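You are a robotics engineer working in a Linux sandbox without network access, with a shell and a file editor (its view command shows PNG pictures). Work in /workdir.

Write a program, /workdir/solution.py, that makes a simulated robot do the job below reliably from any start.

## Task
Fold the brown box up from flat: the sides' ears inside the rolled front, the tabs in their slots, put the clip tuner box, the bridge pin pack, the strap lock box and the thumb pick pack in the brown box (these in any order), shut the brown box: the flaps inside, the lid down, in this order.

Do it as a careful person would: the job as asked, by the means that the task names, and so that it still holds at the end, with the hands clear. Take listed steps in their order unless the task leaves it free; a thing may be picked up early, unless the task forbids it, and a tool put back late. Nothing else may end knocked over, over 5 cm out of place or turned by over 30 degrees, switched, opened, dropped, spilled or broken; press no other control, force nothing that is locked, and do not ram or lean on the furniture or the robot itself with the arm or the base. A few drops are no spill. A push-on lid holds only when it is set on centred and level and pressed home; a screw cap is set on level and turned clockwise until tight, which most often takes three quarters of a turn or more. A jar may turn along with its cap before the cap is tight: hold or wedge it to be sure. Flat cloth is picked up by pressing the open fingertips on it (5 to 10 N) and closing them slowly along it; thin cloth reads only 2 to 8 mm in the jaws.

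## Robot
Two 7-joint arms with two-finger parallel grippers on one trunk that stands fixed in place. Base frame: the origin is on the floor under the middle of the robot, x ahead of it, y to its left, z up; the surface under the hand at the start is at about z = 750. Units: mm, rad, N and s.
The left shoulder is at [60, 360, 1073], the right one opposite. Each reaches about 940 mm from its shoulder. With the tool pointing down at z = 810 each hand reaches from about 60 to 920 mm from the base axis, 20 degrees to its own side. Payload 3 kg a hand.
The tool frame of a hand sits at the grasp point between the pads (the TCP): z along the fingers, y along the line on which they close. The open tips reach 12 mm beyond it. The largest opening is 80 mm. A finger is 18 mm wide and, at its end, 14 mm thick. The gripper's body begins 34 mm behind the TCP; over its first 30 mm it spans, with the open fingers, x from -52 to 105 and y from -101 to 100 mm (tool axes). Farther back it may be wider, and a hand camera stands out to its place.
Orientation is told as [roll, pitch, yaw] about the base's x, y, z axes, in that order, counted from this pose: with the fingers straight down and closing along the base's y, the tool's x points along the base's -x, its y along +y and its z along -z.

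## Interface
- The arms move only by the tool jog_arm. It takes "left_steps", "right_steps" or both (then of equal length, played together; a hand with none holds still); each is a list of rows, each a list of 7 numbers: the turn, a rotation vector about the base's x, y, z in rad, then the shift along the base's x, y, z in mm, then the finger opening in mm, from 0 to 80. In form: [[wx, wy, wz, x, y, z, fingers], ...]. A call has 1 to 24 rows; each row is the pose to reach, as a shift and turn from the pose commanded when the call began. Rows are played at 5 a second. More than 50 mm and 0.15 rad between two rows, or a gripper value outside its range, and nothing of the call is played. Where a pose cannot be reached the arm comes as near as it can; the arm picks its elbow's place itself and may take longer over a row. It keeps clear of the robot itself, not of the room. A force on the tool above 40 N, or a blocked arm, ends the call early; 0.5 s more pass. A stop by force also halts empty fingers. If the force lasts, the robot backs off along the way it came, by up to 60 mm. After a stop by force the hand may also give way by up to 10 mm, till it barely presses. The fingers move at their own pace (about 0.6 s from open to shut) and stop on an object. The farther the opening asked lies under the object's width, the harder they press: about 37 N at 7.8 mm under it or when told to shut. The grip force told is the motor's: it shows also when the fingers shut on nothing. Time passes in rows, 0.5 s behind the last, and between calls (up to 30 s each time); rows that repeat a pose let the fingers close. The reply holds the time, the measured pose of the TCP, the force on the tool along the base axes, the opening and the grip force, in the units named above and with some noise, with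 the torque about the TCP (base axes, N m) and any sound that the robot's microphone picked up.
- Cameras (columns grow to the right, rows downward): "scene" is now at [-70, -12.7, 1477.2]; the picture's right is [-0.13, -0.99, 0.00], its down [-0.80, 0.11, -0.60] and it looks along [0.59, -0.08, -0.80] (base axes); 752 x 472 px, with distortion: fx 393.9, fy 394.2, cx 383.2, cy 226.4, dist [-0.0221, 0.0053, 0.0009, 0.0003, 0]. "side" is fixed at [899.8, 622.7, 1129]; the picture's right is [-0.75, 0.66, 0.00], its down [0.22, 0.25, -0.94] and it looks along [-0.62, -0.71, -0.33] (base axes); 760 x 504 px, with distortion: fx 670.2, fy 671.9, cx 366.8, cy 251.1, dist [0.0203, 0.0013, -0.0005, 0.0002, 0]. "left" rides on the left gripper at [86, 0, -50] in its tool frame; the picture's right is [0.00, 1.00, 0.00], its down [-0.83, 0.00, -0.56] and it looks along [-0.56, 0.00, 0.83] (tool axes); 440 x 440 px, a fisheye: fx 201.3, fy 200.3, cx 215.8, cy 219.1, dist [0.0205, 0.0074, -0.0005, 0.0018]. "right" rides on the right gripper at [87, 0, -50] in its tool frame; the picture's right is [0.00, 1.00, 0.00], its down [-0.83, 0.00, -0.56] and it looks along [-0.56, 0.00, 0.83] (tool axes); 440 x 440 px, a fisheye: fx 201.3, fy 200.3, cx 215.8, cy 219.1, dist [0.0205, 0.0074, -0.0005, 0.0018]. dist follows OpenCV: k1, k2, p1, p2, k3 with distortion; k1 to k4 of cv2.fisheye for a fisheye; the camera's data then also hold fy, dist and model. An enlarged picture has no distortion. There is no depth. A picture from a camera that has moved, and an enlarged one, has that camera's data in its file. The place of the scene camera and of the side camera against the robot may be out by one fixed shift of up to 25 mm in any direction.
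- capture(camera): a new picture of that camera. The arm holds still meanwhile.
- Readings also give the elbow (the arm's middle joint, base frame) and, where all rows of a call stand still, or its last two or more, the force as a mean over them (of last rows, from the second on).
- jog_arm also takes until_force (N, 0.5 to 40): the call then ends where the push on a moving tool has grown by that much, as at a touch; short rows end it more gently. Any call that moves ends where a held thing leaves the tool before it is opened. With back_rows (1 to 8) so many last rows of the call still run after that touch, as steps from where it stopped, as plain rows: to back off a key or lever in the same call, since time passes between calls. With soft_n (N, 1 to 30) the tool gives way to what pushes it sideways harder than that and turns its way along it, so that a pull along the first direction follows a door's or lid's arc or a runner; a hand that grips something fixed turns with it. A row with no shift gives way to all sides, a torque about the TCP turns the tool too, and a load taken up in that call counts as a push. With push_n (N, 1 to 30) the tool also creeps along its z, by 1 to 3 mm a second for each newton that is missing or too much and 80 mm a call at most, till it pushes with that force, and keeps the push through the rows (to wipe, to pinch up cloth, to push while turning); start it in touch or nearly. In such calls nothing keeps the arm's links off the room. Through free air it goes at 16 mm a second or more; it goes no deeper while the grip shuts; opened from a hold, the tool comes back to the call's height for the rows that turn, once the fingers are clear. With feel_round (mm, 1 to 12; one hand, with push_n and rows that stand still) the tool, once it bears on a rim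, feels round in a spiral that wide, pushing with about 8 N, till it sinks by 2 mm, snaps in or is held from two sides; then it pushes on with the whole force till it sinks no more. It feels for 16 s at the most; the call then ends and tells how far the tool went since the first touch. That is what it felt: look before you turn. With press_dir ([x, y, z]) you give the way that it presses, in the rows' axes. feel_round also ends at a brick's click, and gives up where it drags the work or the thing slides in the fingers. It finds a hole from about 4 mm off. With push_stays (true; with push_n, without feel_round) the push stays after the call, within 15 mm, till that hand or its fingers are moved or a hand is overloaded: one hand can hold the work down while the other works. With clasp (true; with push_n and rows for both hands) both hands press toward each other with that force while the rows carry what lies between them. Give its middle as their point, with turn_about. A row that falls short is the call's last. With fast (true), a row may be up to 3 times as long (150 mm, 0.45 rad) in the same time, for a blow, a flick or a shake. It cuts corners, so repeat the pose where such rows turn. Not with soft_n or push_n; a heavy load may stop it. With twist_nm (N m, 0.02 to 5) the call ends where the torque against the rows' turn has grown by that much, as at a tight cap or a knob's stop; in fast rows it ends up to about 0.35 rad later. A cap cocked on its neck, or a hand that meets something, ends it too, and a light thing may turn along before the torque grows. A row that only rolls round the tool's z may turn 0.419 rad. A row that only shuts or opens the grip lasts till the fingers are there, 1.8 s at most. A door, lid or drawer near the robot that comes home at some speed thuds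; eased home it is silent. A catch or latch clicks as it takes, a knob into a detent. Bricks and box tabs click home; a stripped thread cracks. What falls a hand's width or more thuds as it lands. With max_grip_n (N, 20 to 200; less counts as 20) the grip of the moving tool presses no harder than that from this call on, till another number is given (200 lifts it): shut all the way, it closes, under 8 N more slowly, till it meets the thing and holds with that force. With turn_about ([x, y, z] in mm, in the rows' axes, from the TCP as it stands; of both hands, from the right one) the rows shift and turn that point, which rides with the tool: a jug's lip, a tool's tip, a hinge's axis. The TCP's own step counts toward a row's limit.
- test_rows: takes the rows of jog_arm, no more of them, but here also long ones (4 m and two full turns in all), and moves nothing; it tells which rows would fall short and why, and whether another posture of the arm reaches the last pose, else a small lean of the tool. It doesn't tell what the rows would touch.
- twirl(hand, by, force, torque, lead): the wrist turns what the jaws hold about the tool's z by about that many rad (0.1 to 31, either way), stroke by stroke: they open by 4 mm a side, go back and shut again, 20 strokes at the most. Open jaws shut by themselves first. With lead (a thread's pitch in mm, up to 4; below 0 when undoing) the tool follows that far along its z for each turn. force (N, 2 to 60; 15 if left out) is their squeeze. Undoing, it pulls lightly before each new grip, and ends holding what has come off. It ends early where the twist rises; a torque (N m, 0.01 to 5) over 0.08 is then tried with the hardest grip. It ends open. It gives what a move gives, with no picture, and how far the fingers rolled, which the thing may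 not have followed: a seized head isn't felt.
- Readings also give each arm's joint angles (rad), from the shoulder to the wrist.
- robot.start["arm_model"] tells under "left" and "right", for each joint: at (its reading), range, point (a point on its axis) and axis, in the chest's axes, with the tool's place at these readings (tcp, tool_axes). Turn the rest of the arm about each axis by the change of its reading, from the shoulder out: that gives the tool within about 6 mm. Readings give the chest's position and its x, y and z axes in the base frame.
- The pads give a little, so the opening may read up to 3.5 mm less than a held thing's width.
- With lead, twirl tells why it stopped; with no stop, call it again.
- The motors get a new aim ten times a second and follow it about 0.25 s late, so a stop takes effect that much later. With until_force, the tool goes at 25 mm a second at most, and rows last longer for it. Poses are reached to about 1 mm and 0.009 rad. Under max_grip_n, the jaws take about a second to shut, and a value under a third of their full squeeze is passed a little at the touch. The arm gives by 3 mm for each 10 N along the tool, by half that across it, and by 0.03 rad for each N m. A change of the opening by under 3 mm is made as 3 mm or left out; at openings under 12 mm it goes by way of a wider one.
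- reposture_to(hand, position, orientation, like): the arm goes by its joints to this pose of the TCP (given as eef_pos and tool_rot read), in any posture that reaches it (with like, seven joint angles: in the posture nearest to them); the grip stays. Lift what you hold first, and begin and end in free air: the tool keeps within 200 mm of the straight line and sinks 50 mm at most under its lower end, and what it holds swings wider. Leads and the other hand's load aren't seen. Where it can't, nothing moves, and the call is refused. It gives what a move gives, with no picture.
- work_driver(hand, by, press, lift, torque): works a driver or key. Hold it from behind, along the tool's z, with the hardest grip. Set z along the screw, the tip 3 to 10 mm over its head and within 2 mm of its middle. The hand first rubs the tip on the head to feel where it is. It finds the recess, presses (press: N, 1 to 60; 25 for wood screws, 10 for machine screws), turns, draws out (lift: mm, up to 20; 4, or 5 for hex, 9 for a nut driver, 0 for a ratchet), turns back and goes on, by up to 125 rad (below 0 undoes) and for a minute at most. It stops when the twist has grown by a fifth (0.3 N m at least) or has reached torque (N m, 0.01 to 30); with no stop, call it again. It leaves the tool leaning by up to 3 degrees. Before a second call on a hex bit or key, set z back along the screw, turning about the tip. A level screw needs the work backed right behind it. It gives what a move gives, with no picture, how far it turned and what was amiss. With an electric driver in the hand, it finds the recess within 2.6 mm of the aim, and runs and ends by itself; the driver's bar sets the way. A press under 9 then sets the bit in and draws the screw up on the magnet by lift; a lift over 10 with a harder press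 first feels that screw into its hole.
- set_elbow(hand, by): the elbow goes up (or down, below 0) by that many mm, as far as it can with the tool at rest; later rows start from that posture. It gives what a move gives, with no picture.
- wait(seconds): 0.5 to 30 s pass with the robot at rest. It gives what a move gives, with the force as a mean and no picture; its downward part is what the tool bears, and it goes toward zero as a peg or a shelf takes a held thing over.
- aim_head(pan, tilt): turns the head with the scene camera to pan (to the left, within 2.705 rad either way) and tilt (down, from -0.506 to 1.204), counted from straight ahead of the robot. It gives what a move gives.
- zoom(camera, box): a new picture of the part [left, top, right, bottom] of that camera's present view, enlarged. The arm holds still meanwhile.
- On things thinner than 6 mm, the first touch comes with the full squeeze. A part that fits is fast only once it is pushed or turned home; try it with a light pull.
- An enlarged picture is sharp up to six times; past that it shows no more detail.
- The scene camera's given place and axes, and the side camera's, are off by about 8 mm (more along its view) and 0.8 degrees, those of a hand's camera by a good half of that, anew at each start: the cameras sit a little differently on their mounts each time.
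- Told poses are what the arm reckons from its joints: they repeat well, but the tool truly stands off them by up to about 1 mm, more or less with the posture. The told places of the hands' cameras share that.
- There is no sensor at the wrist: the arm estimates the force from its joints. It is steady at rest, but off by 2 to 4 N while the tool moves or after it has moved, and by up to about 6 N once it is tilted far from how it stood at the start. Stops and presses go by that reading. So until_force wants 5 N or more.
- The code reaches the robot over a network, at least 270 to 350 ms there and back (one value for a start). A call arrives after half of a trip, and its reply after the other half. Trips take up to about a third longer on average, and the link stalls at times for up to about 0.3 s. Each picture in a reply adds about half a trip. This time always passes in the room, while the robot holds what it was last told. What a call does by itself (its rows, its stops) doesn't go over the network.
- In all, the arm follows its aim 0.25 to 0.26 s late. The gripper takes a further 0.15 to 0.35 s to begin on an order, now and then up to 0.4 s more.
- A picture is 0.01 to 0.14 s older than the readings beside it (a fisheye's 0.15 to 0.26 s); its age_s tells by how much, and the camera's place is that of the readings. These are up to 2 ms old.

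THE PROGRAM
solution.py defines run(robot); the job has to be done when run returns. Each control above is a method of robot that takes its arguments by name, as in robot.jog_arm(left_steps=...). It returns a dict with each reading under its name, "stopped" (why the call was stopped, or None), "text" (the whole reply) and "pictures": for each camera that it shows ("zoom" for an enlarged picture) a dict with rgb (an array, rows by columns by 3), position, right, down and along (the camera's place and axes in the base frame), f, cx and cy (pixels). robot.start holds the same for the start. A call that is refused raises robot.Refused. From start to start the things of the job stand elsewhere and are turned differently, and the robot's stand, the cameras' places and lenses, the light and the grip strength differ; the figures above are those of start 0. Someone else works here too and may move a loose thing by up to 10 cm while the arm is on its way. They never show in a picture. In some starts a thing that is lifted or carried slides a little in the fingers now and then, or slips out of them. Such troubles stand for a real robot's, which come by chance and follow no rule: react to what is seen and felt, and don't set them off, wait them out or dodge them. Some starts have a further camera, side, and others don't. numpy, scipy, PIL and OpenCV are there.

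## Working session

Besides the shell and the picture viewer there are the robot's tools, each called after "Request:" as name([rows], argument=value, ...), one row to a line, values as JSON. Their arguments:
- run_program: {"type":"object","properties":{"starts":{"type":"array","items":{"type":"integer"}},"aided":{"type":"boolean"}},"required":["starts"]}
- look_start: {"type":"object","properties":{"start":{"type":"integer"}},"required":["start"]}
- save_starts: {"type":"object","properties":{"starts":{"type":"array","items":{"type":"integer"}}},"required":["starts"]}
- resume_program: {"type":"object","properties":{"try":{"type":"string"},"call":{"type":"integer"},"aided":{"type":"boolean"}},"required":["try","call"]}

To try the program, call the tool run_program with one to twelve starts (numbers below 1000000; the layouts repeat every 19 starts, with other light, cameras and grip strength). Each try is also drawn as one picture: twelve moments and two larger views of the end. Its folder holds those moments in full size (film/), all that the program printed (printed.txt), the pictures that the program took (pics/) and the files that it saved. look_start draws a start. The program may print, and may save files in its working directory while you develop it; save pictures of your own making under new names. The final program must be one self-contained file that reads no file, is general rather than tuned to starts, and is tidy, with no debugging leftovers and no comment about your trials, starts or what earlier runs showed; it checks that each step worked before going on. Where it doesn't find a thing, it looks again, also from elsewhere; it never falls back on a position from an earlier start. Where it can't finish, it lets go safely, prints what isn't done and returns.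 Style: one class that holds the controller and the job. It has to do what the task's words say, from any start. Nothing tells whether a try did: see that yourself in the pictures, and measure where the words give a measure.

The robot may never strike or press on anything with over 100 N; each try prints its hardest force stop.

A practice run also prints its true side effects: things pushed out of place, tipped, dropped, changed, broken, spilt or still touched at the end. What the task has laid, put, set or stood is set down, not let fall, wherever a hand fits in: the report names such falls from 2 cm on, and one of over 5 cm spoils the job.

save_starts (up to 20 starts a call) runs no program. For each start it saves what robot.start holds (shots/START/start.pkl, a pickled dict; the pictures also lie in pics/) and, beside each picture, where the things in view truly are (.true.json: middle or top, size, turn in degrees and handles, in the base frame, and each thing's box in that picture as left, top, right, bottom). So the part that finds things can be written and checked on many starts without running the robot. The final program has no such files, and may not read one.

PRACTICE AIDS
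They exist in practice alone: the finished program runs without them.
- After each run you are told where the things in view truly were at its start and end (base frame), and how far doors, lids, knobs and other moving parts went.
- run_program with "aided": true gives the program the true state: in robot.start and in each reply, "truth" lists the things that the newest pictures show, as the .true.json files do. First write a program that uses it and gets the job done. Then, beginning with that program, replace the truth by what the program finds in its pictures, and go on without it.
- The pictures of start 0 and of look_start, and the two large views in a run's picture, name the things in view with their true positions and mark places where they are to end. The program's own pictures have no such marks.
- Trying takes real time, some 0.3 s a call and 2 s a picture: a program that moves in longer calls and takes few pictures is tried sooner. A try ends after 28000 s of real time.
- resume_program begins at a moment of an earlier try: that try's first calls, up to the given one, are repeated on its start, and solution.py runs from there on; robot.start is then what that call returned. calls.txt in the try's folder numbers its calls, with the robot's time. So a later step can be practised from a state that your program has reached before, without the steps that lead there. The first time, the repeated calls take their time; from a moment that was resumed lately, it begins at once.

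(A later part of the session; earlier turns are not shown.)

```bash
cd /workdir; wc -l solution.py; md5sum solution.py; ls fin_116; ls runs | grep '^116' ; ls runs/116_start240; grep -n -i -E "Dev\.|debug|truth|open\(|imwrite|pickle|TODO" solution.py | head
```

```text
1617 solution.py
d929d99862ce6cd39b1a253bc5c5c6f5  solution.py
P.py
dev.py
e1.py
e10.py
e11.py
e12.py
e13.py
e14.py
e15.py
e2.py
e3.py
e4.py
e5.py
e6.py
e7.py
e8.py
e9.py
geo.py
job.py
k1.py
kb.py
kc.py
kd.py
ke.py
kf.py
kg.py
kh.py
kmap.py
krec.py
ksim.py
mk.sh
old
pose.py
probe.py
probe2.py
pshow.py
see.py
show.py
sub.py
surveys.pkl
t10.py
t11.py
t12.py
t13.py
t14.py
t15.py
t16.py
t17.py
t18.py
t19.py
t20.py
t21.py
t22.py
t23.py
t24.py
t25.py
t26.py
t27.py
t3.py
t5.py
t6.py
t7.py
t8.py
t9.py
top.py
x1.py
x2.py
x3.py
x4.py
y1.py
y2.py
116_start235
116_start236
116_start237
116_start238
116_start239
116_start240
116_start241
116_start242
116_start243
116_start244
116_start245
116_start246
calls.txt
film
film.png
pics
printed.txt
solution.py
```

View /workdir/runs/116_start240/film.png

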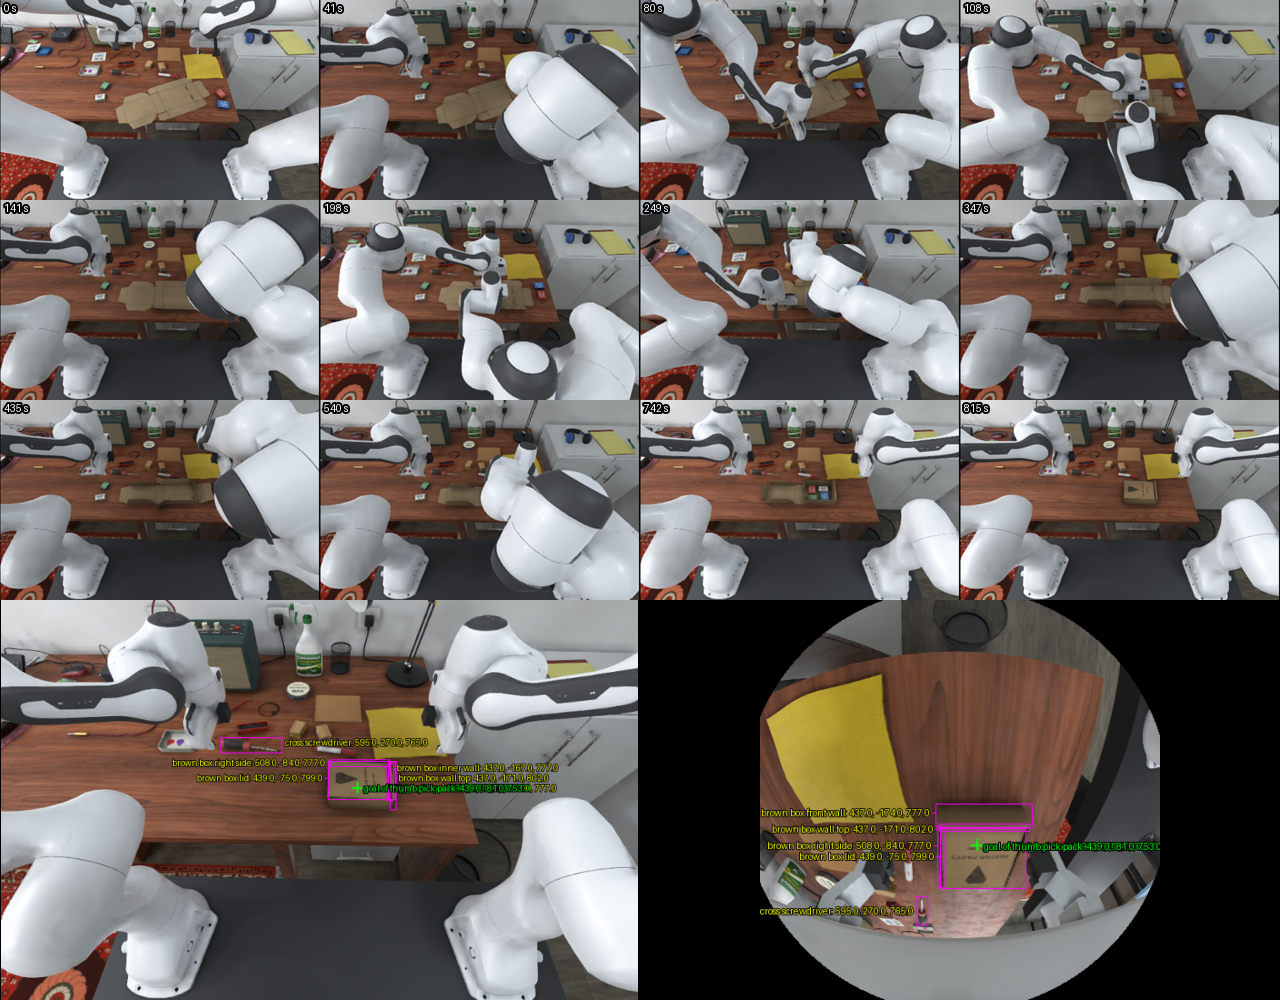

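```bash
cd /workdir; cp solution.py /workdir/solution_116.py.bak; cat runs/116_start240/printed.txt; echo ----; cat runs/116_start241/printed.txt; echo ---; cat runs/116_start244/printed.txt; ls -d runs/*start24[7-9] runs/*start25* runs/*start26* 2>/dev/null
```

```text
Trouble while trying to fold the near side: stopped in row 15 (right hand): the force on the tool passed its limit at 41 N (the readings are from after the stop); the commanded pose is now the measured one
Trouble while trying to pack the clip tuner box: the clip tuner box slipped out
Trouble while trying to pack the clip tuner box: the clip tuner box slipped out
----
Trouble while trying to pack the strap lock box: stopped in row 4 (right hand): the held thing left the tool; the commanded pose is now the measured one
Trouble while trying to pack the strap lock box: the strap lock box slipped out
---
Trouble while trying to clear the way: a finger came down on something
Trouble while trying to fold the near side: stopped in row 14 (left hand): the force on the tool passed its limit at 40 N (the readings are from after the stop); the commanded pose is now the measured one
```

Request:
run_program(starts=[247,248,249,250,251,252,253], aided=false)

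```text
start 247: the program ran to its end; ended at 787 s after 384 calls; force stops 3, the hardest at 40 N; side effects: none; picture: runs/117_start247/film.png
truly, at the start (base frame, mm): brown box middle [470.0, -182.0, 751.0], turned 3.0 degrees; clip tuner box middle [413.0, -466.0, 759.0], turned -106.0 degrees; brown box inside top [470.0, -181.0, 753.0], turned 3.0 degrees; bridge pin pack middle [383.0, 216.0, 758.0], turned -86.0 degrees; strap lock box middle [568.0, -462.0, 759.0], turned 48.0 degrees; thumb pick pack middle [511.0, 246.0, 758.0], turned -52.0 degrees; largest hex key middle [727.0, 130.0, 765.0], turned to -0.0 degrees (shut 0.0, open 180.0); cross screwdriver middle [645.0, 120.0, 765.0], turned -97.0 degrees; second hex key middle [733.0, 136.0, 765.0], turned to -0.0 degrees (shut 0.0, open 180.0); third hex key middle [737.0, 141.0, 765.0], turned to -0.0 degrees (shut 0.0, open 180.0); smallest hex key middle [741.0, 147.0, 765.0], turned to -0.0 degrees (shut 0.0, open 180.0); folding hex key set middle [735.0, 130.0, 761.0], turned -78.0 degrees; brown box wall top middle [478.0, -327.0, 751.0], turned to -0.0 degrees (shut 90.0, open 0.0); brown box inner wall middle [480.0, -355.0, 751.0], turned to 0.0 degrees (shut 90.0, open 0.0); brown box front wall middle [477.0, -299.0, 751.0], turned to -0.0 degrees (shut 90.0, open 0.0); brown box right front ear middle [571.0, -294.0, 751.0], turned to -0.0 degrees (shut 90.0, open 0.0)
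truly, at the end (base frame, mm): brown box middle [462.0, -121.0, 751.0], turned 0.0 degrees; clip tuner box middle [433.0, -151.0, 762.0], turned 180.0 degrees; brown box inside top [462.0, -119.0, 753.0], turned 0.0 degrees; bridge pin pack middle [496.0, -147.0, 761.0], turned -88.0 degrees; strap lock box middle [486.0, -77.0, 762.0], turned -1.0 degrees; thumb pick pack middle [427.0, -84.0, 761.0], turned -88.0 degrees; brown box wall top middle [462.0, -209.0, 802.0], turned to 87.9 degrees (shut 90.0, open 0.0); brown box right front ear middle [502.0, -209.0, 777.0], turned to 89.6 degrees (shut 90.0, open 0.0); brown box front wall middle [462.0, -212.0, 777.0], turned to 89.4 degrees (shut 90.0, open 0.0); brown box inner wall middle [462.0, -205.0, 777.0], turned to 91.3 degrees (shut 90.0, open 0.0); brown box lid flap middle [462.0, -201.0, 774.0], turned to 86.5 degrees (shut 90.0, open 0.0); brown box left front ear middle [422.0, -209.0, 777.0], turned to 89.6 degrees (shut 90.0, open 0.0); brown box lid middle [462.0, -114.0, 798.0], turned to 93.4 degrees (shut 90.0, open 0.0); brown box right side middle [532.0, -121.0, 777.0], turned to 89.8 degrees (shut 90.0, open 0.0); brown box right lid wing middle [527.0, -117.0, 779.0], turned to 89.9 degrees (shut 90.0, open 0.0); guitar pick middle [669.0, 336.0, 752.0], turned -60.0 degrees
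truly, parts that move: largest hex key turns from 0 (shut) to 180 (open) degrees: -0 at the start, -0 to -0 on the way, -0 at the end; second hex key turns from 0 (shut) to 180 (open) degrees: -0 at the start, -0 to -0 on the way, -0 at the end; third hex key turns from 0 (shut) to 180 (open) degrees: -0 at the start, -0 to -0 on the way, -0 at the end; smallest hex key turns from 0 (shut) to 180 (open) degrees: -0 at the start, -0 to -0 on the way, -0 at the end; brown box wall top turns from 90 (shut) to 0 (open) degrees: -0 at the start, -0 to 98 on the way, 87.9 at the end; brown box inner wall turns from 90 (shut) to 0 (open) degrees: 0 at the start, -0.1 to 103.7 on the way, 91.3 at the end; brown box front wall turns from 90 (shut) to 0 (open) degrees: -0 at the start, -0.1 to 90.5 on the way, 89.4 at the end; brown box right front ear turns from 90 (shut) to 0 (open) degrees: -0 at the start, -59.4 to 90 on the way, 89.6 at the end
Trouble while trying to bring the blank to the bench's edge: stopped in row 9 (right hand): the force on the tool passed its limit at 40 N (the readings are from after the stop); the commanded pose is now the measured one
Trouble while trying to fold the near side: stopped in row 15 (right hand): the force on the tool passed its limit at 40 N (the readings are from after the stop); the commanded pose is now the measured one

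start 248: the program ran to its end; ended at 724 s after 337 calls; force stops 1, the hardest at 41 N; side effects: none; picture: runs/117_start248/film.png
truly, at the start (base frame, mm): brown box middle [479.0, -80.0, 751.0], turned -3.0 degrees; clip tuner box middle [502.0, -350.0, 759.0], turned -58.0 degrees; brown box inside top [479.0, -78.0, 753.0], turned -3.0 degrees; bridge pin pack middle [468.0, 353.0, 758.0], turned -96.0 degrees; strap lock box middle [630.0, -351.0, 759.0], turned -79.0 degrees; thumb pick pack middle [622.0, 331.0, 758.0], turned -98.0 degrees; brown box right lid wing middle [575.0, 147.0, 751.0], turned to 0.0 degrees (shut 90.0, open 0.0); brown box lid middle [490.0, 148.0, 751.0], turned to 0.0 degrees (shut 90.0, open 0.0); brown box lid flap middle [496.0, 255.0, 751.0], turned to 0.0 degrees (shut 90.0, open 0.0); brown box right back ear middle [579.0, 31.0, 751.0], turned to 0.0 degrees (shut 90.0, open 0.0); cross screwdriver middle [695.0, 220.0, 765.0], turned -97.0 degrees; brown box back wall middle [485.0, 37.0, 751.0], turned to -0.0 degrees (shut 90.0, open 0.0); brown box left lid wing middle [407.0, 156.0, 751.0], turned to 0.0 degrees (shut 90.0, open 0.0); brown box inner wall middle [470.0, -253.0, 751.0], turned to 0.0 degrees (shut 90.0, open 0.0); brown box wall top middle [472.0, -225.0, 751.0], turned to -0.0 degrees (shut 90.0, open 0.0); brown box right front ear middle [567.0, -202.0, 751.0], turned to -0.0 degrees (shut 90.0, open 0.0)
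truly, at the end (base frame, mm): brown box middle [465.0, -92.0, 751.0], turned -1.0 degrees; clip tuner box middle [442.0, -124.0, 762.0], turned 179.0 degrees; brown box inside top [465.0, -91.0, 753.0], turned -1.0 degrees; bridge pin pack middle [504.0, -120.0, 761.0], turned -91.0 degrees; strap lock box middle [494.0, -51.0, 762.0], turned 179.0 degrees; thumb pick pack middle [434.0, -56.0, 761.0], turned -91.0 degrees; brown box wall top middle [463.0, -181.0, 802.0], turned to 86.8 degrees (shut 90.0, open 0.0); brown box right front ear middle [503.0, -181.0, 777.0], turned to 89.6 degrees (shut 90.0, open 0.0); brown box front wall middle [463.0, -184.0, 777.0], turned to 89.4 degrees (shut 90.0, open 0.0); brown box inner wall middle [463.0, -177.0, 777.0], turned to 92.3 degrees (shut 90.0, open 0.0); brown box lid flap middle [463.0, -173.0, 775.0], turned to 86.9 degrees (shut 90.0, open 0.0); brown box left front ear middle [423.0, -180.0, 777.0], turned to 89.6 degrees (shut 90.0, open 0.0); brown box lid middle [465.0, -86.0, 799.0], turned to 93.1 degrees (shut 90.0, open 0.0); brown box right side middle [534.0, -93.0, 777.0], turned to 89.9 degrees (shut 90.0, open 0.0); brown box right lid wing middle [529.0, -90.0, 779.0], turned to 89.8 degrees (shut 90.0, open 0.0); brown box left lid wing middle [402.0, -88.0, 779.0], turned to 93.6 degrees (shut 90.0, open 0.0)
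truly, parts that move: brown box right lid wing turns from 90 (shut) to 0 (open) degrees: 0 at the start, -0.1 to 171.4 on the way, 89.8 at the end; brown box lid turns from 90 (shut) to 0 (open) degrees: 0 at the start, -2.4 to 93.1 on the way, 93.1 at the end; brown box lid flap turns from 90 (shut) to 0 (open) degrees: 0 at the start, 0 to 118.5 on the way, 86.9 at the end; brown box right back ear turns from 90 (shut) to 0 (open) degrees: 0 at the start, -57 to 91 on the way, 90.3 at the end; brown box back wall turns from 90 (shut) to 0 (open) degrees: -0 at the start, -0 to 90.5 on the way, 88.8 at the end; brown box left lid wing turns from 90 (shut) to 0 (open) degrees: 0 at the start, -0.1 to 172 on the way, 93.6 at the end; brown box inner wall turns from 90 (shut) to 0 (open) degrees: 0 at the start, 0 to 105.4 on the way, 92.3 at the end; brown box wall top turns from 90 (shut) to 0 (open) degrees: -0 at the start, -0 to 97.9 on the way, 86.8 at the end
Trouble while trying to fold the near side: stopped in row 15 (right hand): the force on the tool passed its limit at 41 N (the readings are from after the stop); the commanded pose is now the measured one
Trouble while trying to pack the thumb pick pack: stopped in row 6 (left hand): the held thing left the tool; the commanded pose is now the measured one

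start 249: the program ran to its end; ended at 847 s after 397 calls; force stops 1, the hardest at 40 N; side effects: none; picture: runs/117_start249/film.png
truly, at the start (base frame, mm): brown box middle [486.0, -74.0, 751.0], turned -16.0 degrees; clip tuner box middle [390.0, -339.0, 759.0], turned -106.0 degrees; brown box inside top [486.0, -72.0, 753.0], turned -16.0 degrees; bridge pin pack middle [518.0, 341.0, 758.0], turned -59.0 degrees; strap lock box middle [580.0, -267.0, 759.0], turned -88.0 degrees; thumb pick pack middle [374.0, 267.0, 758.0], turned -127.0 degrees; brown box right front ear middle [543.0, -213.0, 751.0], turned to -0.0 degrees (shut 90.0, open 0.0); brown box left lid wing middle [470.0, 172.0, 751.0], turned to 0.0 degrees (shut 90.0, open 0.0); microfibre cloth middle [737.0, -252.0, 753.0], its own corners [[602.0, -140.0, 753.0], [623.0, -378.0, 754.0], [864.0, -359.0, 753.0], [843.0, -121.0, 753.0]], 100% lying open; brown box lid middle [550.0, 145.0, 751.0], turned to -0.0 degrees (shut 90.0, open 0.0); brown box lid flap middle [580.0, 248.0, 751.0], turned to 0.0 degrees (shut 90.0, open 0.0); brown box right side middle [576.0, -100.0, 751.0], turned to 0.0 degrees (shut 90.0, open 0.0); brown box left back ear middle [428.0, 64.0, 751.0], turned to 0.0 degrees (shut 90.0, open 0.0); brown box back wall middle [519.0, 38.0, 751.0], turned to -0.0 degrees (shut 90.0, open 0.0); brown box right lid wing middle [632.0, 125.0, 751.0], turned to 0.0 degrees (shut 90.0, open 0.0); brown box wall top middle [445.0, -213.0, 751.0], turned to -0.0 degrees (shut 90.0, open 0.0)
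truly, at the end (base frame, mm): brown box middle [460.0, -118.0, 751.0], turned -1.0 degrees; clip tuner box middle [437.0, -149.0, 762.0], turned 178.0 degrees; brown box inside top [460.0, -116.0, 753.0], turned -1.0 degrees; bridge pin pack middle [495.0, -145.0, 761.0], turned -91.0 degrees; strap lock box middle [486.0, -76.0, 762.0], turned 179.0 degrees; thumb pick pack middle [429.0, -81.0, 761.0], turned -87.0 degrees; brown box wall top middle [459.0, -206.0, 802.0], turned to 88.2 degrees (shut 90.0, open 0.0); brown box right front ear middle [499.0, -207.0, 777.0], turned to 89.6 degrees (shut 90.0, open 0.0); brown box front wall middle [459.0, -210.0, 777.0], turned to 89.4 degrees (shut 90.0, open 0.0); brown box inner wall middle [459.0, -203.0, 777.0], turned to 91.0 degrees (shut 90.0, open 0.0); brown box lid flap middle [459.0, -198.0, 775.0], turned to 86.4 degrees (shut 90.0, open 0.0); brown box left front ear middle [419.0, -206.0, 777.0], turned to 89.6 degrees (shut 90.0, open 0.0); cross screwdriver middle [645.0, 270.0, 765.0], turned -97.0 degrees; brown box lid middle [460.0, -111.0, 799.0], turned to 93.5 degrees (shut 90.0, open 0.0); brown box right side middle [530.0, -119.0, 777.0], turned to 89.6 degrees (shut 90.0, open 0.0); brown box right lid wing middle [525.0, -115.0, 779.0], turned to 89.8 degrees (shut 90.0, open 0.0)
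truly, parts that move: brown box right front ear turns from 90 (shut) to 0 (open) degrees: -0 at the start, -60.7 to 90 on the way, 89.6 at the end; brown box left lid wing turns from 90 (shut) to 0 (open) degrees: 0 at the start, -0.1 to 172 on the way, 93.8 at the end; brown box lid turns from 90 (shut) to 0 (open) degrees: -0 at the start, -2 to 93.5 on the way, 93.5 at the end; brown box lid flap turns from 90 (shut) to 0 (open) degrees: 0 at the start, -0.1 to 120 on the way, 86.4 at the end; brown box right side turns from 90 (shut) to 0 (open) degrees: 0 at the start, 0 to 155.6 on the way, 89.6 at the end; brown box left back ear turns from 90 (shut) to 0 (open) degrees: 0 at the start, -73.6 to 171.9 on the way, 93.2 at the end; brown box back wall turns from 90 (shut) to 0 (open) degrees: -0 at the start, -0 to 90.5 on the way, 88.4 at the end; brown box right lid wing turns from 90 (shut) to 0 (open) degrees: 0 at the start, -0.1 to 170.6 on the way, 89.8 at the end
Trouble while trying to fold the near side: stopped in row 15 (right hand): the force on the tool passed its limit at 40 N (the readings are from after the stop); the commanded pose is now the measured one

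start 250: the program ran to its end; ended at 738 s after 342 calls; force stops 0; side effects: none; picture: runs/117_start250/film.png
truly, at the start (base frame, mm): brown box middle [463.0, -100.0, 751.0], turned 7.0 degrees; clip tuner box middle [407.0, -337.0, 759.0], turned 97.0 degrees; brown box inside top [463.0, -99.0, 753.0], turned 7.0 degrees; bridge pin pack middle [366.0, 343.0, 758.0], turned -100.0 degrees; strap lock box middle [547.0, -382.0, 759.0], turned -87.0 degrees; thumb pick pack middle [468.0, 337.0, 758.0], turned -64.0 degrees; cross screwdriver middle [645.0, 220.0, 765.0], turned -97.0 degrees; felt polishing block middle [730.0, 70.0, 763.0], turned -18.0 degrees; largest hex key middle [727.0, 230.0, 765.0], turned to -0.0 degrees (shut 0.0, open 180.0); second hex key middle [733.0, 236.0, 765.0], turned to -0.0 degrees (shut 0.0, open 180.0); brown box right lid wing middle [520.0, 139.0, 751.0], turned to 0.0 degrees (shut 90.0, open 0.0); third hex key middle [737.0, 241.0, 765.0], turned to -0.0 degrees (shut 0.0, open 180.0); folding hex key set middle [735.0, 230.0, 761.0], turned -78.0 degrees; smallest hex key middle [741.0, 247.0, 765.0], turned to -0.0 degrees (shut 0.0, open 180.0); brown box right back ear middle [543.0, 26.0, 751.0], turned to 0.0 degrees (shut 90.0, open 0.0); felt oiling block middle [712.0, -20.0, 763.0], turned 18.0 degrees
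truly, at the end (base frame, mm): brown box middle [462.0, -115.0, 751.0], turned 0.0 degrees; clip tuner box middle [437.0, -147.0, 762.0], turned 1.0 degrees; brown box inside top [462.0, -114.0, 753.0], turned 0.0 degrees; bridge pin pack middle [496.0, -142.0, 761.0], turned -91.0 degrees; strap lock box middle [490.0, -74.0, 762.0], turned -179.0 degrees; thumb pick pack middle [427.0, -79.0, 761.0], turned -90.0 degrees; brown box wall top middle [462.0, -204.0, 802.0], turned to 88.1 degrees (shut 90.0, open 0.0); brown box right front ear middle [502.0, -203.0, 777.0], turned to 89.6 degrees (shut 90.0, open 0.0); brown box front wall middle [462.0, -207.0, 777.0], turned to 89.4 degrees (shut 90.0, open 0.0); brown box inner wall middle [462.0, -200.0, 777.0], turned to 91.1 degrees (shut 90.0, open 0.0); brown box lid flap middle [462.0, -196.0, 775.0], turned to 85.6 degrees (shut 90.0, open 0.0); brown box left front ear middle [422.0, -204.0, 777.0], turned to 89.6 degrees (shut 90.0, open 0.0); cross screwdriver middle [645.0, 220.0, 765.0], turned -97.0 degrees; brown box lid middle [462.0, -108.0, 799.0], turned to 94.2 degrees (shut 90.0, open 0.0); brown box right side middle [531.0, -115.0, 777.0], turned to 89.8 degrees (shut 90.0, open 0.0); brown box right lid wing middle [526.0, -111.0, 779.0], turned to 89.7 degrees (shut 90.0, open 0.0)
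truly, parts that move: largest hex key turns from 0 (shut) to 180 (open) degrees: -0 at the start, -0 to -0 on the way, -0 at the end; second hex key turns from 0 (shut) to 180 (open) degrees: -0 at the start, -0 to -0 on the way, -0 at the end; brown box right lid wing turns from 90 (shut) to 0 (open) degrees: 0 at the start, -0.1 to 166.9 on the way, 89.7 at the end; third hex key turns from 0 (shut) to 180 (open) degrees: -0 at the start, -0 to -0 on the way, -0 at the end; smallest hex key turns from 0 (shut) to 180 (open) degrees: -0 at the start, -0 to -0 on the way, -0 at the end; brown box right back ear turns from 90 (shut) to 0 (open) degrees: 0 at the start, -56.9 to 91.7 on the way, 89.5 at the end; brown box wall top turns from 90 (shut) to 0 (open) degrees: -0 at the start, -0 to 97.9 on the way, 88.1 at the end; brown box front wall turns from 90 (shut) to 0 (open) degrees: -0 at the start, -0.1 to 90.5 on the way, 89.4 at the end
Trouble while trying to pack the bridge pin pack: the bridge pin pack has moved

start 251: the program ran to its end; ended at 779 s after 360 calls; force stops 1, the hardest at 40 N; side effects: none; picture: runs/117_start251/film.png
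truly, at the start (base frame, mm): brown box middle [405.0, -122.0, 751.0], turned -8.0 degrees; clip tuner box middle [350.0, -391.0, 759.0], turned -67.0 degrees; brown box inside top [405.0, -121.0, 753.0], turned -8.0 degrees; bridge pin pack middle [314.0, 287.0, 758.0], turned -81.0 degrees; strap lock box middle [472.0, -397.0, 759.0], turned -11.0 degrees; thumb pick pack middle [420.0, 306.0, 758.0], turned -63.0 degrees; largest hex key middle [677.0, 180.0, 765.0], turned to -0.0 degrees (shut 0.0, open 180.0); second hex key middle [683.0, 186.0, 765.0], turned to -0.0 degrees (shut 0.0, open 180.0); cross screwdriver middle [595.0, 170.0, 765.0], turned -97.0 degrees; third hex key middle [687.0, 191.0, 765.0], turned to -0.0 degrees (shut 0.0, open 180.0); smallest hex key middle [691.0, 197.0, 765.0], turned to -0.0 degrees (shut 0.0, open 180.0); folding hex key set middle [685.0, 180.0, 761.0], turned -78.0 degrees; felt polishing block middle [680.0, 20.0, 763.0], turned -18.0 degrees; brown box right lid wing middle [519.0, 96.0, 751.0], turned to 0.0 degrees (shut 90.0, open 0.0); brown box inner wall middle [382.0, -294.0, 751.0], turned to 0.0 degrees (shut 90.0, open 0.0); brown box wall top middle [386.0, -266.0, 751.0], turned to -0.0 degrees (shut 90.0, open 0.0)
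truly, at the end (base frame, mm): brown box middle [437.0, -93.0, 751.0], turned -1.0 degrees; clip tuner box middle [412.0, -124.0, 762.0], turned 178.0 degrees; brown box inside top [437.0, -91.0, 753.0], turned -1.0 degrees; bridge pin pack middle [476.0, -121.0, 761.0], turned -91.0 degrees; strap lock box middle [461.0, -52.0, 762.0], turned 0.0 degrees; thumb pick pack middle [406.0, -56.0, 761.0], turned -94.0 degrees; brown box wall top middle [436.0, -181.0, 802.0], turned to 88.5 degrees (shut 90.0, open 0.0); brown box right front ear middle [476.0, -181.0, 776.0], turned to 89.6 degrees (shut 90.0, open 0.0); brown box front wall middle [436.0, -184.0, 777.0], turned to 89.4 degrees (shut 90.0, open 0.0); brown box inner wall middle [436.0, -177.0, 777.0], turned to 90.7 degrees (shut 90.0, open 0.0); brown box lid flap middle [436.0, -173.0, 775.0], turned to 86.0 degrees (shut 90.0, open 0.0); brown box left front ear middle [396.0, -181.0, 777.0], turned to 89.6 degrees (shut 90.0, open 0.0); brown box lid middle [437.0, -86.0, 799.0], turned to 93.8 degrees (shut 90.0, open 0.0); cross screwdriver middle [595.0, 170.0, 765.0], turned -97.0 degrees; brown box right side middle [506.0, -93.0, 777.0], turned to 90.0 degrees (shut 90.0, open 0.0); brown box right lid wing middle [502.0, -89.0, 779.0], turned to 90.1 degrees (shut 90.0, open 0.0)
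truly, parts that move: largest hex key turns from 0 (shut) to 180 (open) degrees: -0 at the start, -0 to -0 on the way, -0 at the end; second hex key turns from 0 (shut) to 180 (open) degrees: -0 at the start, -0 to -0 on the way, -0 at the end; third hex key turns from 0 (shut) to 180 (open) degrees: -0 at the start, -0 to -0 on the way, -0 at the end; smallest hex key turns from 0 (shut) to 180 (open) degrees: -0 at the start, -0 to -0 on the way, -0 at the end; brown box right lid wing turns from 90 (shut) to 0 (open) degrees: 0 at the start, -0.1 to 168.9 on the way, 90.1 at the end; brown box inner wall turns from 90 (shut) to 0 (open) degrees: 0 at the start, 0 to 105.8 on the way, 90.7 at the end; brown box wall top turns from 90 (shut) to 0 (open) degrees: -0 at the start, -0 to 98 on the way, 88.5 at the end; brown box lid flap turns from 90 (shut) to 0 (open) degrees: 0 at the start, 0 to 119.2 on the way, 86 at the end
Trouble while trying to bring the blank to the bench's edge: stopped in row 9 (right hand): the force on the tool passed its limit at 40 N (the readings are from after the stop); the commanded pose is now the measured one

start 252: the program ran to its end; ended at 433 s after 193 calls; force stops 1, the hardest at 42 N; side effects: none; picture: runs/117_start252/film.png
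truly, at the start (base frame, mm): brown box middle [330.0, 4.0, 751.0], turned -17.0 degrees; clip tuner box middle [317.0, -297.0, 759.0], turned -78.0 degrees; brown box inside top [330.0, 6.0, 753.0], turned -17.0 degrees; bridge pin pack middle [290.0, 462.0, 758.0], turned -162.0 degrees; strap lock box middle [409.0, -273.0, 759.0], turned -159.0 degrees; thumb pick pack middle [458.0, 434.0, 758.0], turned -90.0 degrees; microfibre cloth middle [637.0, -202.0, 753.0], its own corners [[502.0, -90.0, 753.0], [523.0, -328.0, 754.0], [764.0, -309.0, 753.0], [743.0, -71.0, 753.0]], 100% lying open; cross screwdriver middle [545.0, 320.0, 765.0], turned -97.0 degrees; largest hex key middle [626.0, 331.0, 765.0], turned to -0.0 degrees (shut 0.0, open 180.0); second hex key middle [632.0, 336.0, 765.0], turned to -0.0 degrees (shut 0.0, open 180.0); third hex key middle [637.0, 342.0, 765.0], turned to -0.0 degrees (shut 0.0, open 180.0); brown box right lid wing middle [476.0, 202.0, 751.0], turned to 0.0 degrees (shut 90.0, open 0.0); folding hex key set middle [635.0, 330.0, 761.0], turned -78.0 degrees; smallest hex key middle [641.0, 348.0, 765.0], turned to -0.0 degrees (shut 0.0, open 180.0); marker pen middle [535.0, 40.0, 759.0], turned -99.0 degrees; felt polishing block middle [630.0, 170.0, 763.0], turned -18.0 degrees
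truly, at the end (base frame, mm): brown box middle [393.0, -44.0, 751.0], turned 3.0 degrees; clip tuner box middle [544.0, -245.0, 764.0], turned -77.0 degrees; brown box inside top [393.0, -43.0, 753.0], turned 3.0 degrees; bridge pin pack middle [290.0, 462.0, 758.0], turned -162.0 degrees; strap lock box middle [412.0, -295.0, 759.0], turned 180.0 degrees; thumb pick pack middle [458.0, 434.0, 758.0], turned -90.0 degrees; brown box inner wall middle [402.0, -217.0, 752.0], turned to -0.0 degrees (shut 90.0, open 0.0); brown box right front ear middle [486.0, -157.0, 770.0], turned to 0.1 degrees (shut 90.0, open 0.0); brown box wall top middle [401.0, -189.0, 752.0], turned to -0.0 degrees (shut 90.0, open 0.0); brown box lid flap middle [376.0, 290.0, 755.0], turned to 0.4 degrees (shut 90.0, open 0.0); brown box front wall middle [399.0, -161.0, 752.0], turned to 0.4 degrees (shut 90.0, open 0.0); cross screwdriver middle [545.0, 320.0, 765.0], turned -97.0 degrees; brown box left front ear middle [319.0, -165.0, 775.0], turned to -16.8 degrees (shut 90.0, open 0.0); brown box right lid wing middle [445.0, 190.0, 774.0], turned to 91.6 degrees (shut 90.0, open 0.0); brown box lid middle [381.0, 183.0, 754.0], turned to -2.0 degrees (shut 90.0, open 0.0); rusty stripped screw middle [559.0, 469.0, 753.0], turned 39.0 degrees
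truly, parts that move: largest hex key turns from 0 (shut) to 180 (open) degrees: -0 at the start, -0 to -0 on the way, -0 at the end; second hex key turns from 0 (shut) to 180 (open) degrees: -0 at the start, -0 to -0 on the way, -0 at the end; third hex key turns from 0 (shut) to 180 (open) degrees: -0 at the start, -0 to -0 on the way, -0 at the end; brown box right lid wing turns from 90 (shut) to 0 (open) degrees: 0 at the start, -0.1 to 169.5 on the way, 91.6 at the end; smallest hex key turns from 0 (shut) to 180 (open) degrees: -0 at the start, -0 to -0 on the way, -0 at the end; brown box right front ear turns from 90 (shut) to 0 (open) degrees: -0 at the start, -0 to 0.1 on the way, 0.1 at the end; brown box lid flap turns from 90 (shut) to 0 (open) degrees: 0 at the start, -0.1 to 0.4 on the way, 0.4 at the end; brown box front wall turns from 90 (shut) to 0 (open) degrees: -0 at the start, -0 to 0.9 on the way, 0.4 at the end
Trouble while trying to fold the near side: stopped in row 14 (right hand): the force on the tool passed its limit at 42 N (the readings are from after the stop); the commanded pose is now the measured one
Trouble while trying to fold the near side: out of reach of the right hand
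Trouble while trying to fold the near side: out of reach of the right hand
Trouble while trying to fold the near side: out of reach of the right hand
Not done: folding the box up, packing the goods, shutting the box (could not fold the near side).

start 253: the program ran to its end; ended at 692 s after 313 calls; force stops 0; side effects: none; picture: runs/117_start253/film.png
truly, at the start (base frame, mm): brown box middle [448.0, -22.0, 751.0], turned 26.0 degrees; clip tuner box middle [370.0, -266.0, 759.0], turned -83.0 degrees; brown box inside top [447.0, -20.0, 753.0], turned 26.0 degrees; bridge pin pack middle [451.0, 413.0, 758.0], turned -79.0 degrees; strap lock box middle [536.0, -333.0, 759.0], turned -94.0 degrees; thumb pick pack middle [565.0, 379.0, 758.0], turned 85.0 degrees; brown box inner wall middle [523.0, -178.0, 751.0], turned to 0.0 degrees (shut 90.0, open 0.0); microfibre cloth middle [737.0, -252.0, 753.0], its own corners [[602.0, -140.0, 753.0], [623.0, -378.0, 754.0], [864.0, -359.0, 753.0], [843.0, -121.0, 753.0]], 100% lying open; brown box right back ear middle [482.0, 124.0, 751.0], turned to 0.0 degrees (shut 90.0, open 0.0); brown box right lid wing middle [423.0, 223.0, 751.0], turned to 0.0 degrees (shut 90.0, open 0.0); brown box wall top middle [511.0, -153.0, 751.0], turned to -0.0 degrees (shut 90.0, open 0.0); brown box right front ear middle [584.0, -87.0, 751.0], turned to -0.0 degrees (shut 90.0, open 0.0); brown box front wall middle [499.0, -127.0, 751.0], turned to -0.0 degrees (shut 90.0, open 0.0); brown box back wall middle [397.0, 84.0, 751.0], turned to -0.0 degrees (shut 90.0, open 0.0); brown box lid middle [349.0, 184.0, 751.0], turned to -0.0 degrees (shut 90.0, open 0.0); marker pen middle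 [635.0, -10.0, 759.0], turned -99.0 degrees
truly, at the end (base frame, mm): brown box middle [459.0, -42.0, 751.0], turned -1.0 degrees; clip tuner box middle [434.0, -73.0, 762.0], turned 179.0 degrees; brown box inside top [459.0, -40.0, 753.0], turned -1.0 degrees; bridge pin pack middle [491.0, -69.0, 761.0], turned -91.0 degrees; strap lock box middle [486.0, -1.0, 762.0], turned -180.0 degrees; thumb pick pack middle [424.0, -6.0, 761.0], turned 89.0 degrees; brown box wall top middle [458.0, -130.0, 802.0], turned to 85.4 degrees (shut 90.0, open 0.0); brown box right front ear middle [498.0, -131.0, 777.0], turned to 89.6 degrees (shut 90.0, open 0.0); brown box front wall middle [458.0, -134.0, 777.0], turned to 89.4 degrees (shut 90.0, open 0.0); brown box inner wall middle [458.0, -126.0, 777.0], turned to 93.7 degrees (shut 90.0, open 0.0); brown box lid flap middle [458.0, -122.0, 774.0], turned to 85.6 degrees (shut 90.0, open 0.0); brown box left front ear middle [418.0, -130.0, 777.0], turned to 89.6 degrees (shut 90.0, open 0.0); cross screwdriver middle [645.0, 270.0, 765.0], turned -97.0 degrees; brown box lid middle [459.0, -35.0, 798.0], turned to 94.2 degrees (shut 90.0, open 0.0); brown box right side middle [528.0, -43.0, 777.0], turned to 89.6 degrees (shut 90.0, open 0.0); brown box right lid wing middle [524.0, -38.0, 778.0], turned to 89.9 degrees (shut 90.0, open 0.0)
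truly, parts that move: brown box inner wall turns from 90 (shut) to 0 (open) degrees: 0 at the start, 0 to 109.9 on the way, 93.7 at the end; brown box right back ear turns from 90 (shut) to 0 (open) degrees: 0 at the start, -56.9 to 92.8 on the way, 90.2 at the end; brown box right lid wing turns from 90 (shut) to 0 (open) degrees: 0 at the start, -0.1 to 168.2 on the way, 89.9 at the end; brown box wall top turns from 90 (shut) to 0 (open) degrees: -0 at the start, -0 to 98 on the way, 85.4 at the end; brown box right front ear turns from 90 (shut) to 0 (open) degrees: -0 at the start, -60.3 to 90 on the way, 89.6 at the end; brown box front wall turns from 90 (shut) to 0 (open) degrees: -0 at the start, -0.1 to 90.5 on the way, 89.4 at the end; brown box back wall turns from 90 (shut) to 0 (open) degrees: -0 at the start, -0 to 90.5 on the way, 87.9 at the end; brown box lid turns from 90 (shut) to 0 (open) degrees: -0 at the start, -2.8 to 94.2 on the way, 94.2 at the end
```

View /workdir/runs/117_start252/film.png

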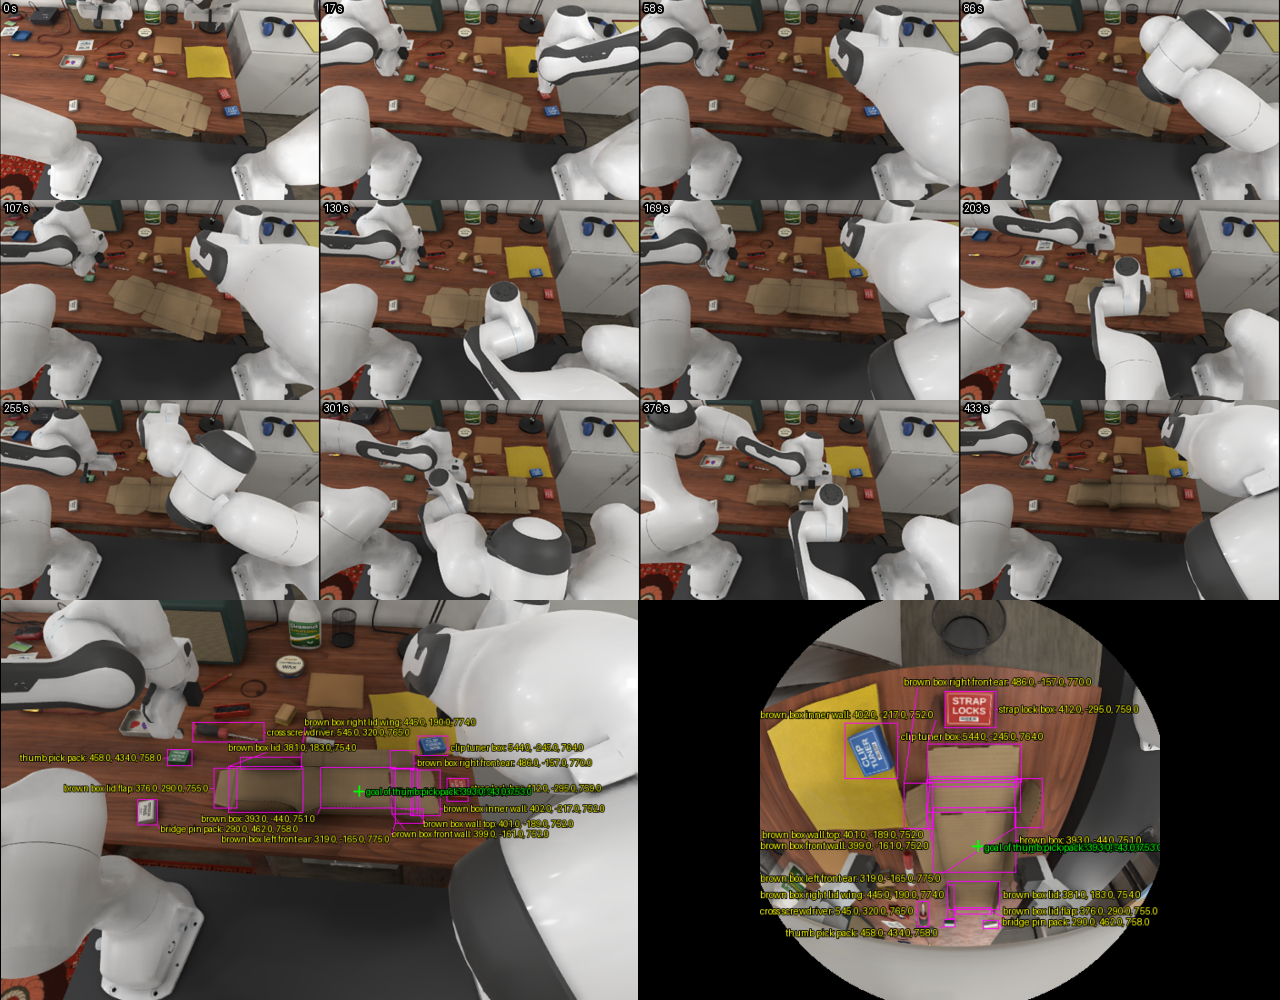

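```bash
cd /workdir; cut -c1-170 runs/117_start252/calls.txt | sed -n 90,195p; ls runs/117_start252/pics | tail -30; ls runs/117_start252/film
```

```text
90 212.7 s jog_arm
91 214.0 s jog_arm
92 216.0 s jog_arm
93 218.6 s jog_arm
94 218.9 s capture
95 219.5 s capture
96 229.2 s jog_arm
97 230.5 s jog_arm
98 231.8 s set_elbow
99 234.2 s jog_arm
100 237.9 s jog_arm
101 240.1 s jog_arm
102 241.7 s jog_arm
103 243.6 s jog_arm
104 246.3 s jog_arm
105 248.3 s reposture_to
106 248.6 s capture
107 249.1 s capture
108 255.3 s jog_arm
109 257.0 s jog_arm
110 258.1 s set_elbow
111 259.3 s set_elbow
112 262.1 s jog_arm
113 265.3 s jog_arm
114 267.5 s jog_arm
115 269.1 s jog_arm
116 271.3 s jog_arm
117 273.9 s jog_arm
118 275.4 s reposture_to
119 275.7 s capture
120 276.2 s capture
121 279.8 s jog_arm
122 281.1 s jog_arm
123 283.3 s jog_arm
124 288.2 s jog_arm
125 290.6 s jog_arm
126 291.9 s jog_arm
127 293.8 s jog_arm
128 296.0 s jog_arm
129 301.0 s jog_arm
130 303.2 s jog_arm
131 305.1 s jog_arm
132 307.7 s jog_arm
133 310.5 s jog_arm
134 312.0 s reposture_to
135 312.3 s capture
136 312.8 s capture
137 319.0 s jog_arm
138 320.4 s jog_arm
139 322.8 s jog_arm
140 327.1 s jog_arm
141 328.8 s jog_arm
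142 330.4 s jog_arm
143 332.6 s jog_arm
144 335.1 s jog_arm
145 336.4 s reposture_to
146 336.7 s capture
147 337.3 s capture
148 343.8 s jog_arm
149 345.3 s jog_arm
150 347.7 s jog_arm
151 350.8 s jog_arm
152 351.9 s set_elbow
153 353.4 s jog_arm
154 355.0 s jog_arm
155 357.0 s jog_arm
156 358.1 s set_elbow
157 359.3 s jog_arm
158 361.4 s reposture_to
159 364.9 s reposture_to
160 365.2 s capture
161 365.8 s capture
162 372.1 s jog_arm
163 373.6 s jog_arm
164 376.4 s jog_arm
165 379.2 s jog_arm
166 380.3 s set_elbow
167 382.1 s jog_arm
168 383.6 s jog_arm
169 385.8 s jog_arm
170 386.9 s set_elbow
171 388.1 s jog_arm
172 390.2 s reposture_to
173 393.7 s reposture_to
174 394.0 s capture
175 394.5 s capture
176 399.9 s jog_arm
177 401.4 s jog_arm
178 404.1 s jog_arm
179 407.0 s jog_arm
180 408.1 s set_elbow
181 409.9 s jog_arm
182 411.4 s jog_arm
183 413.6 s jog_arm
184 414.6 s set_elbow
185 416.4 s jog_arm
186 418.5 s reposture_to
187 422.9 s reposture_to
188 423.2 s capture
189 423.8 s capture
190 427.2 s jog_arm
191 429.7 s jog_arm
192 431.3 s jog_arm
193 432.9 s jog_arm
119_right.json
119_right.png
132_left.json
132_left.png
133_right.json
133_right.png
147_left.json
147_left.png
148_right.json
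148_right.png
165_left.json
165_left.png
166_right.json
166_right.png
178_left.json
178_left.png
179_right.json
179_right.png
193_left.json
193_left.png
194_right.json
194_right.png
208_left.json
208_left.png
209_right.json
209_right.png
224_left.json
224_left.png
225_right.json
225_right.png
00_0s.png
01_17s.png
02_58s.png
03_86s.png
04_107s.png
05_130s.png
06_169s.png
07_203s.png
08_255s.png
09_301s.png
10_376s.png
11_433s.png
```

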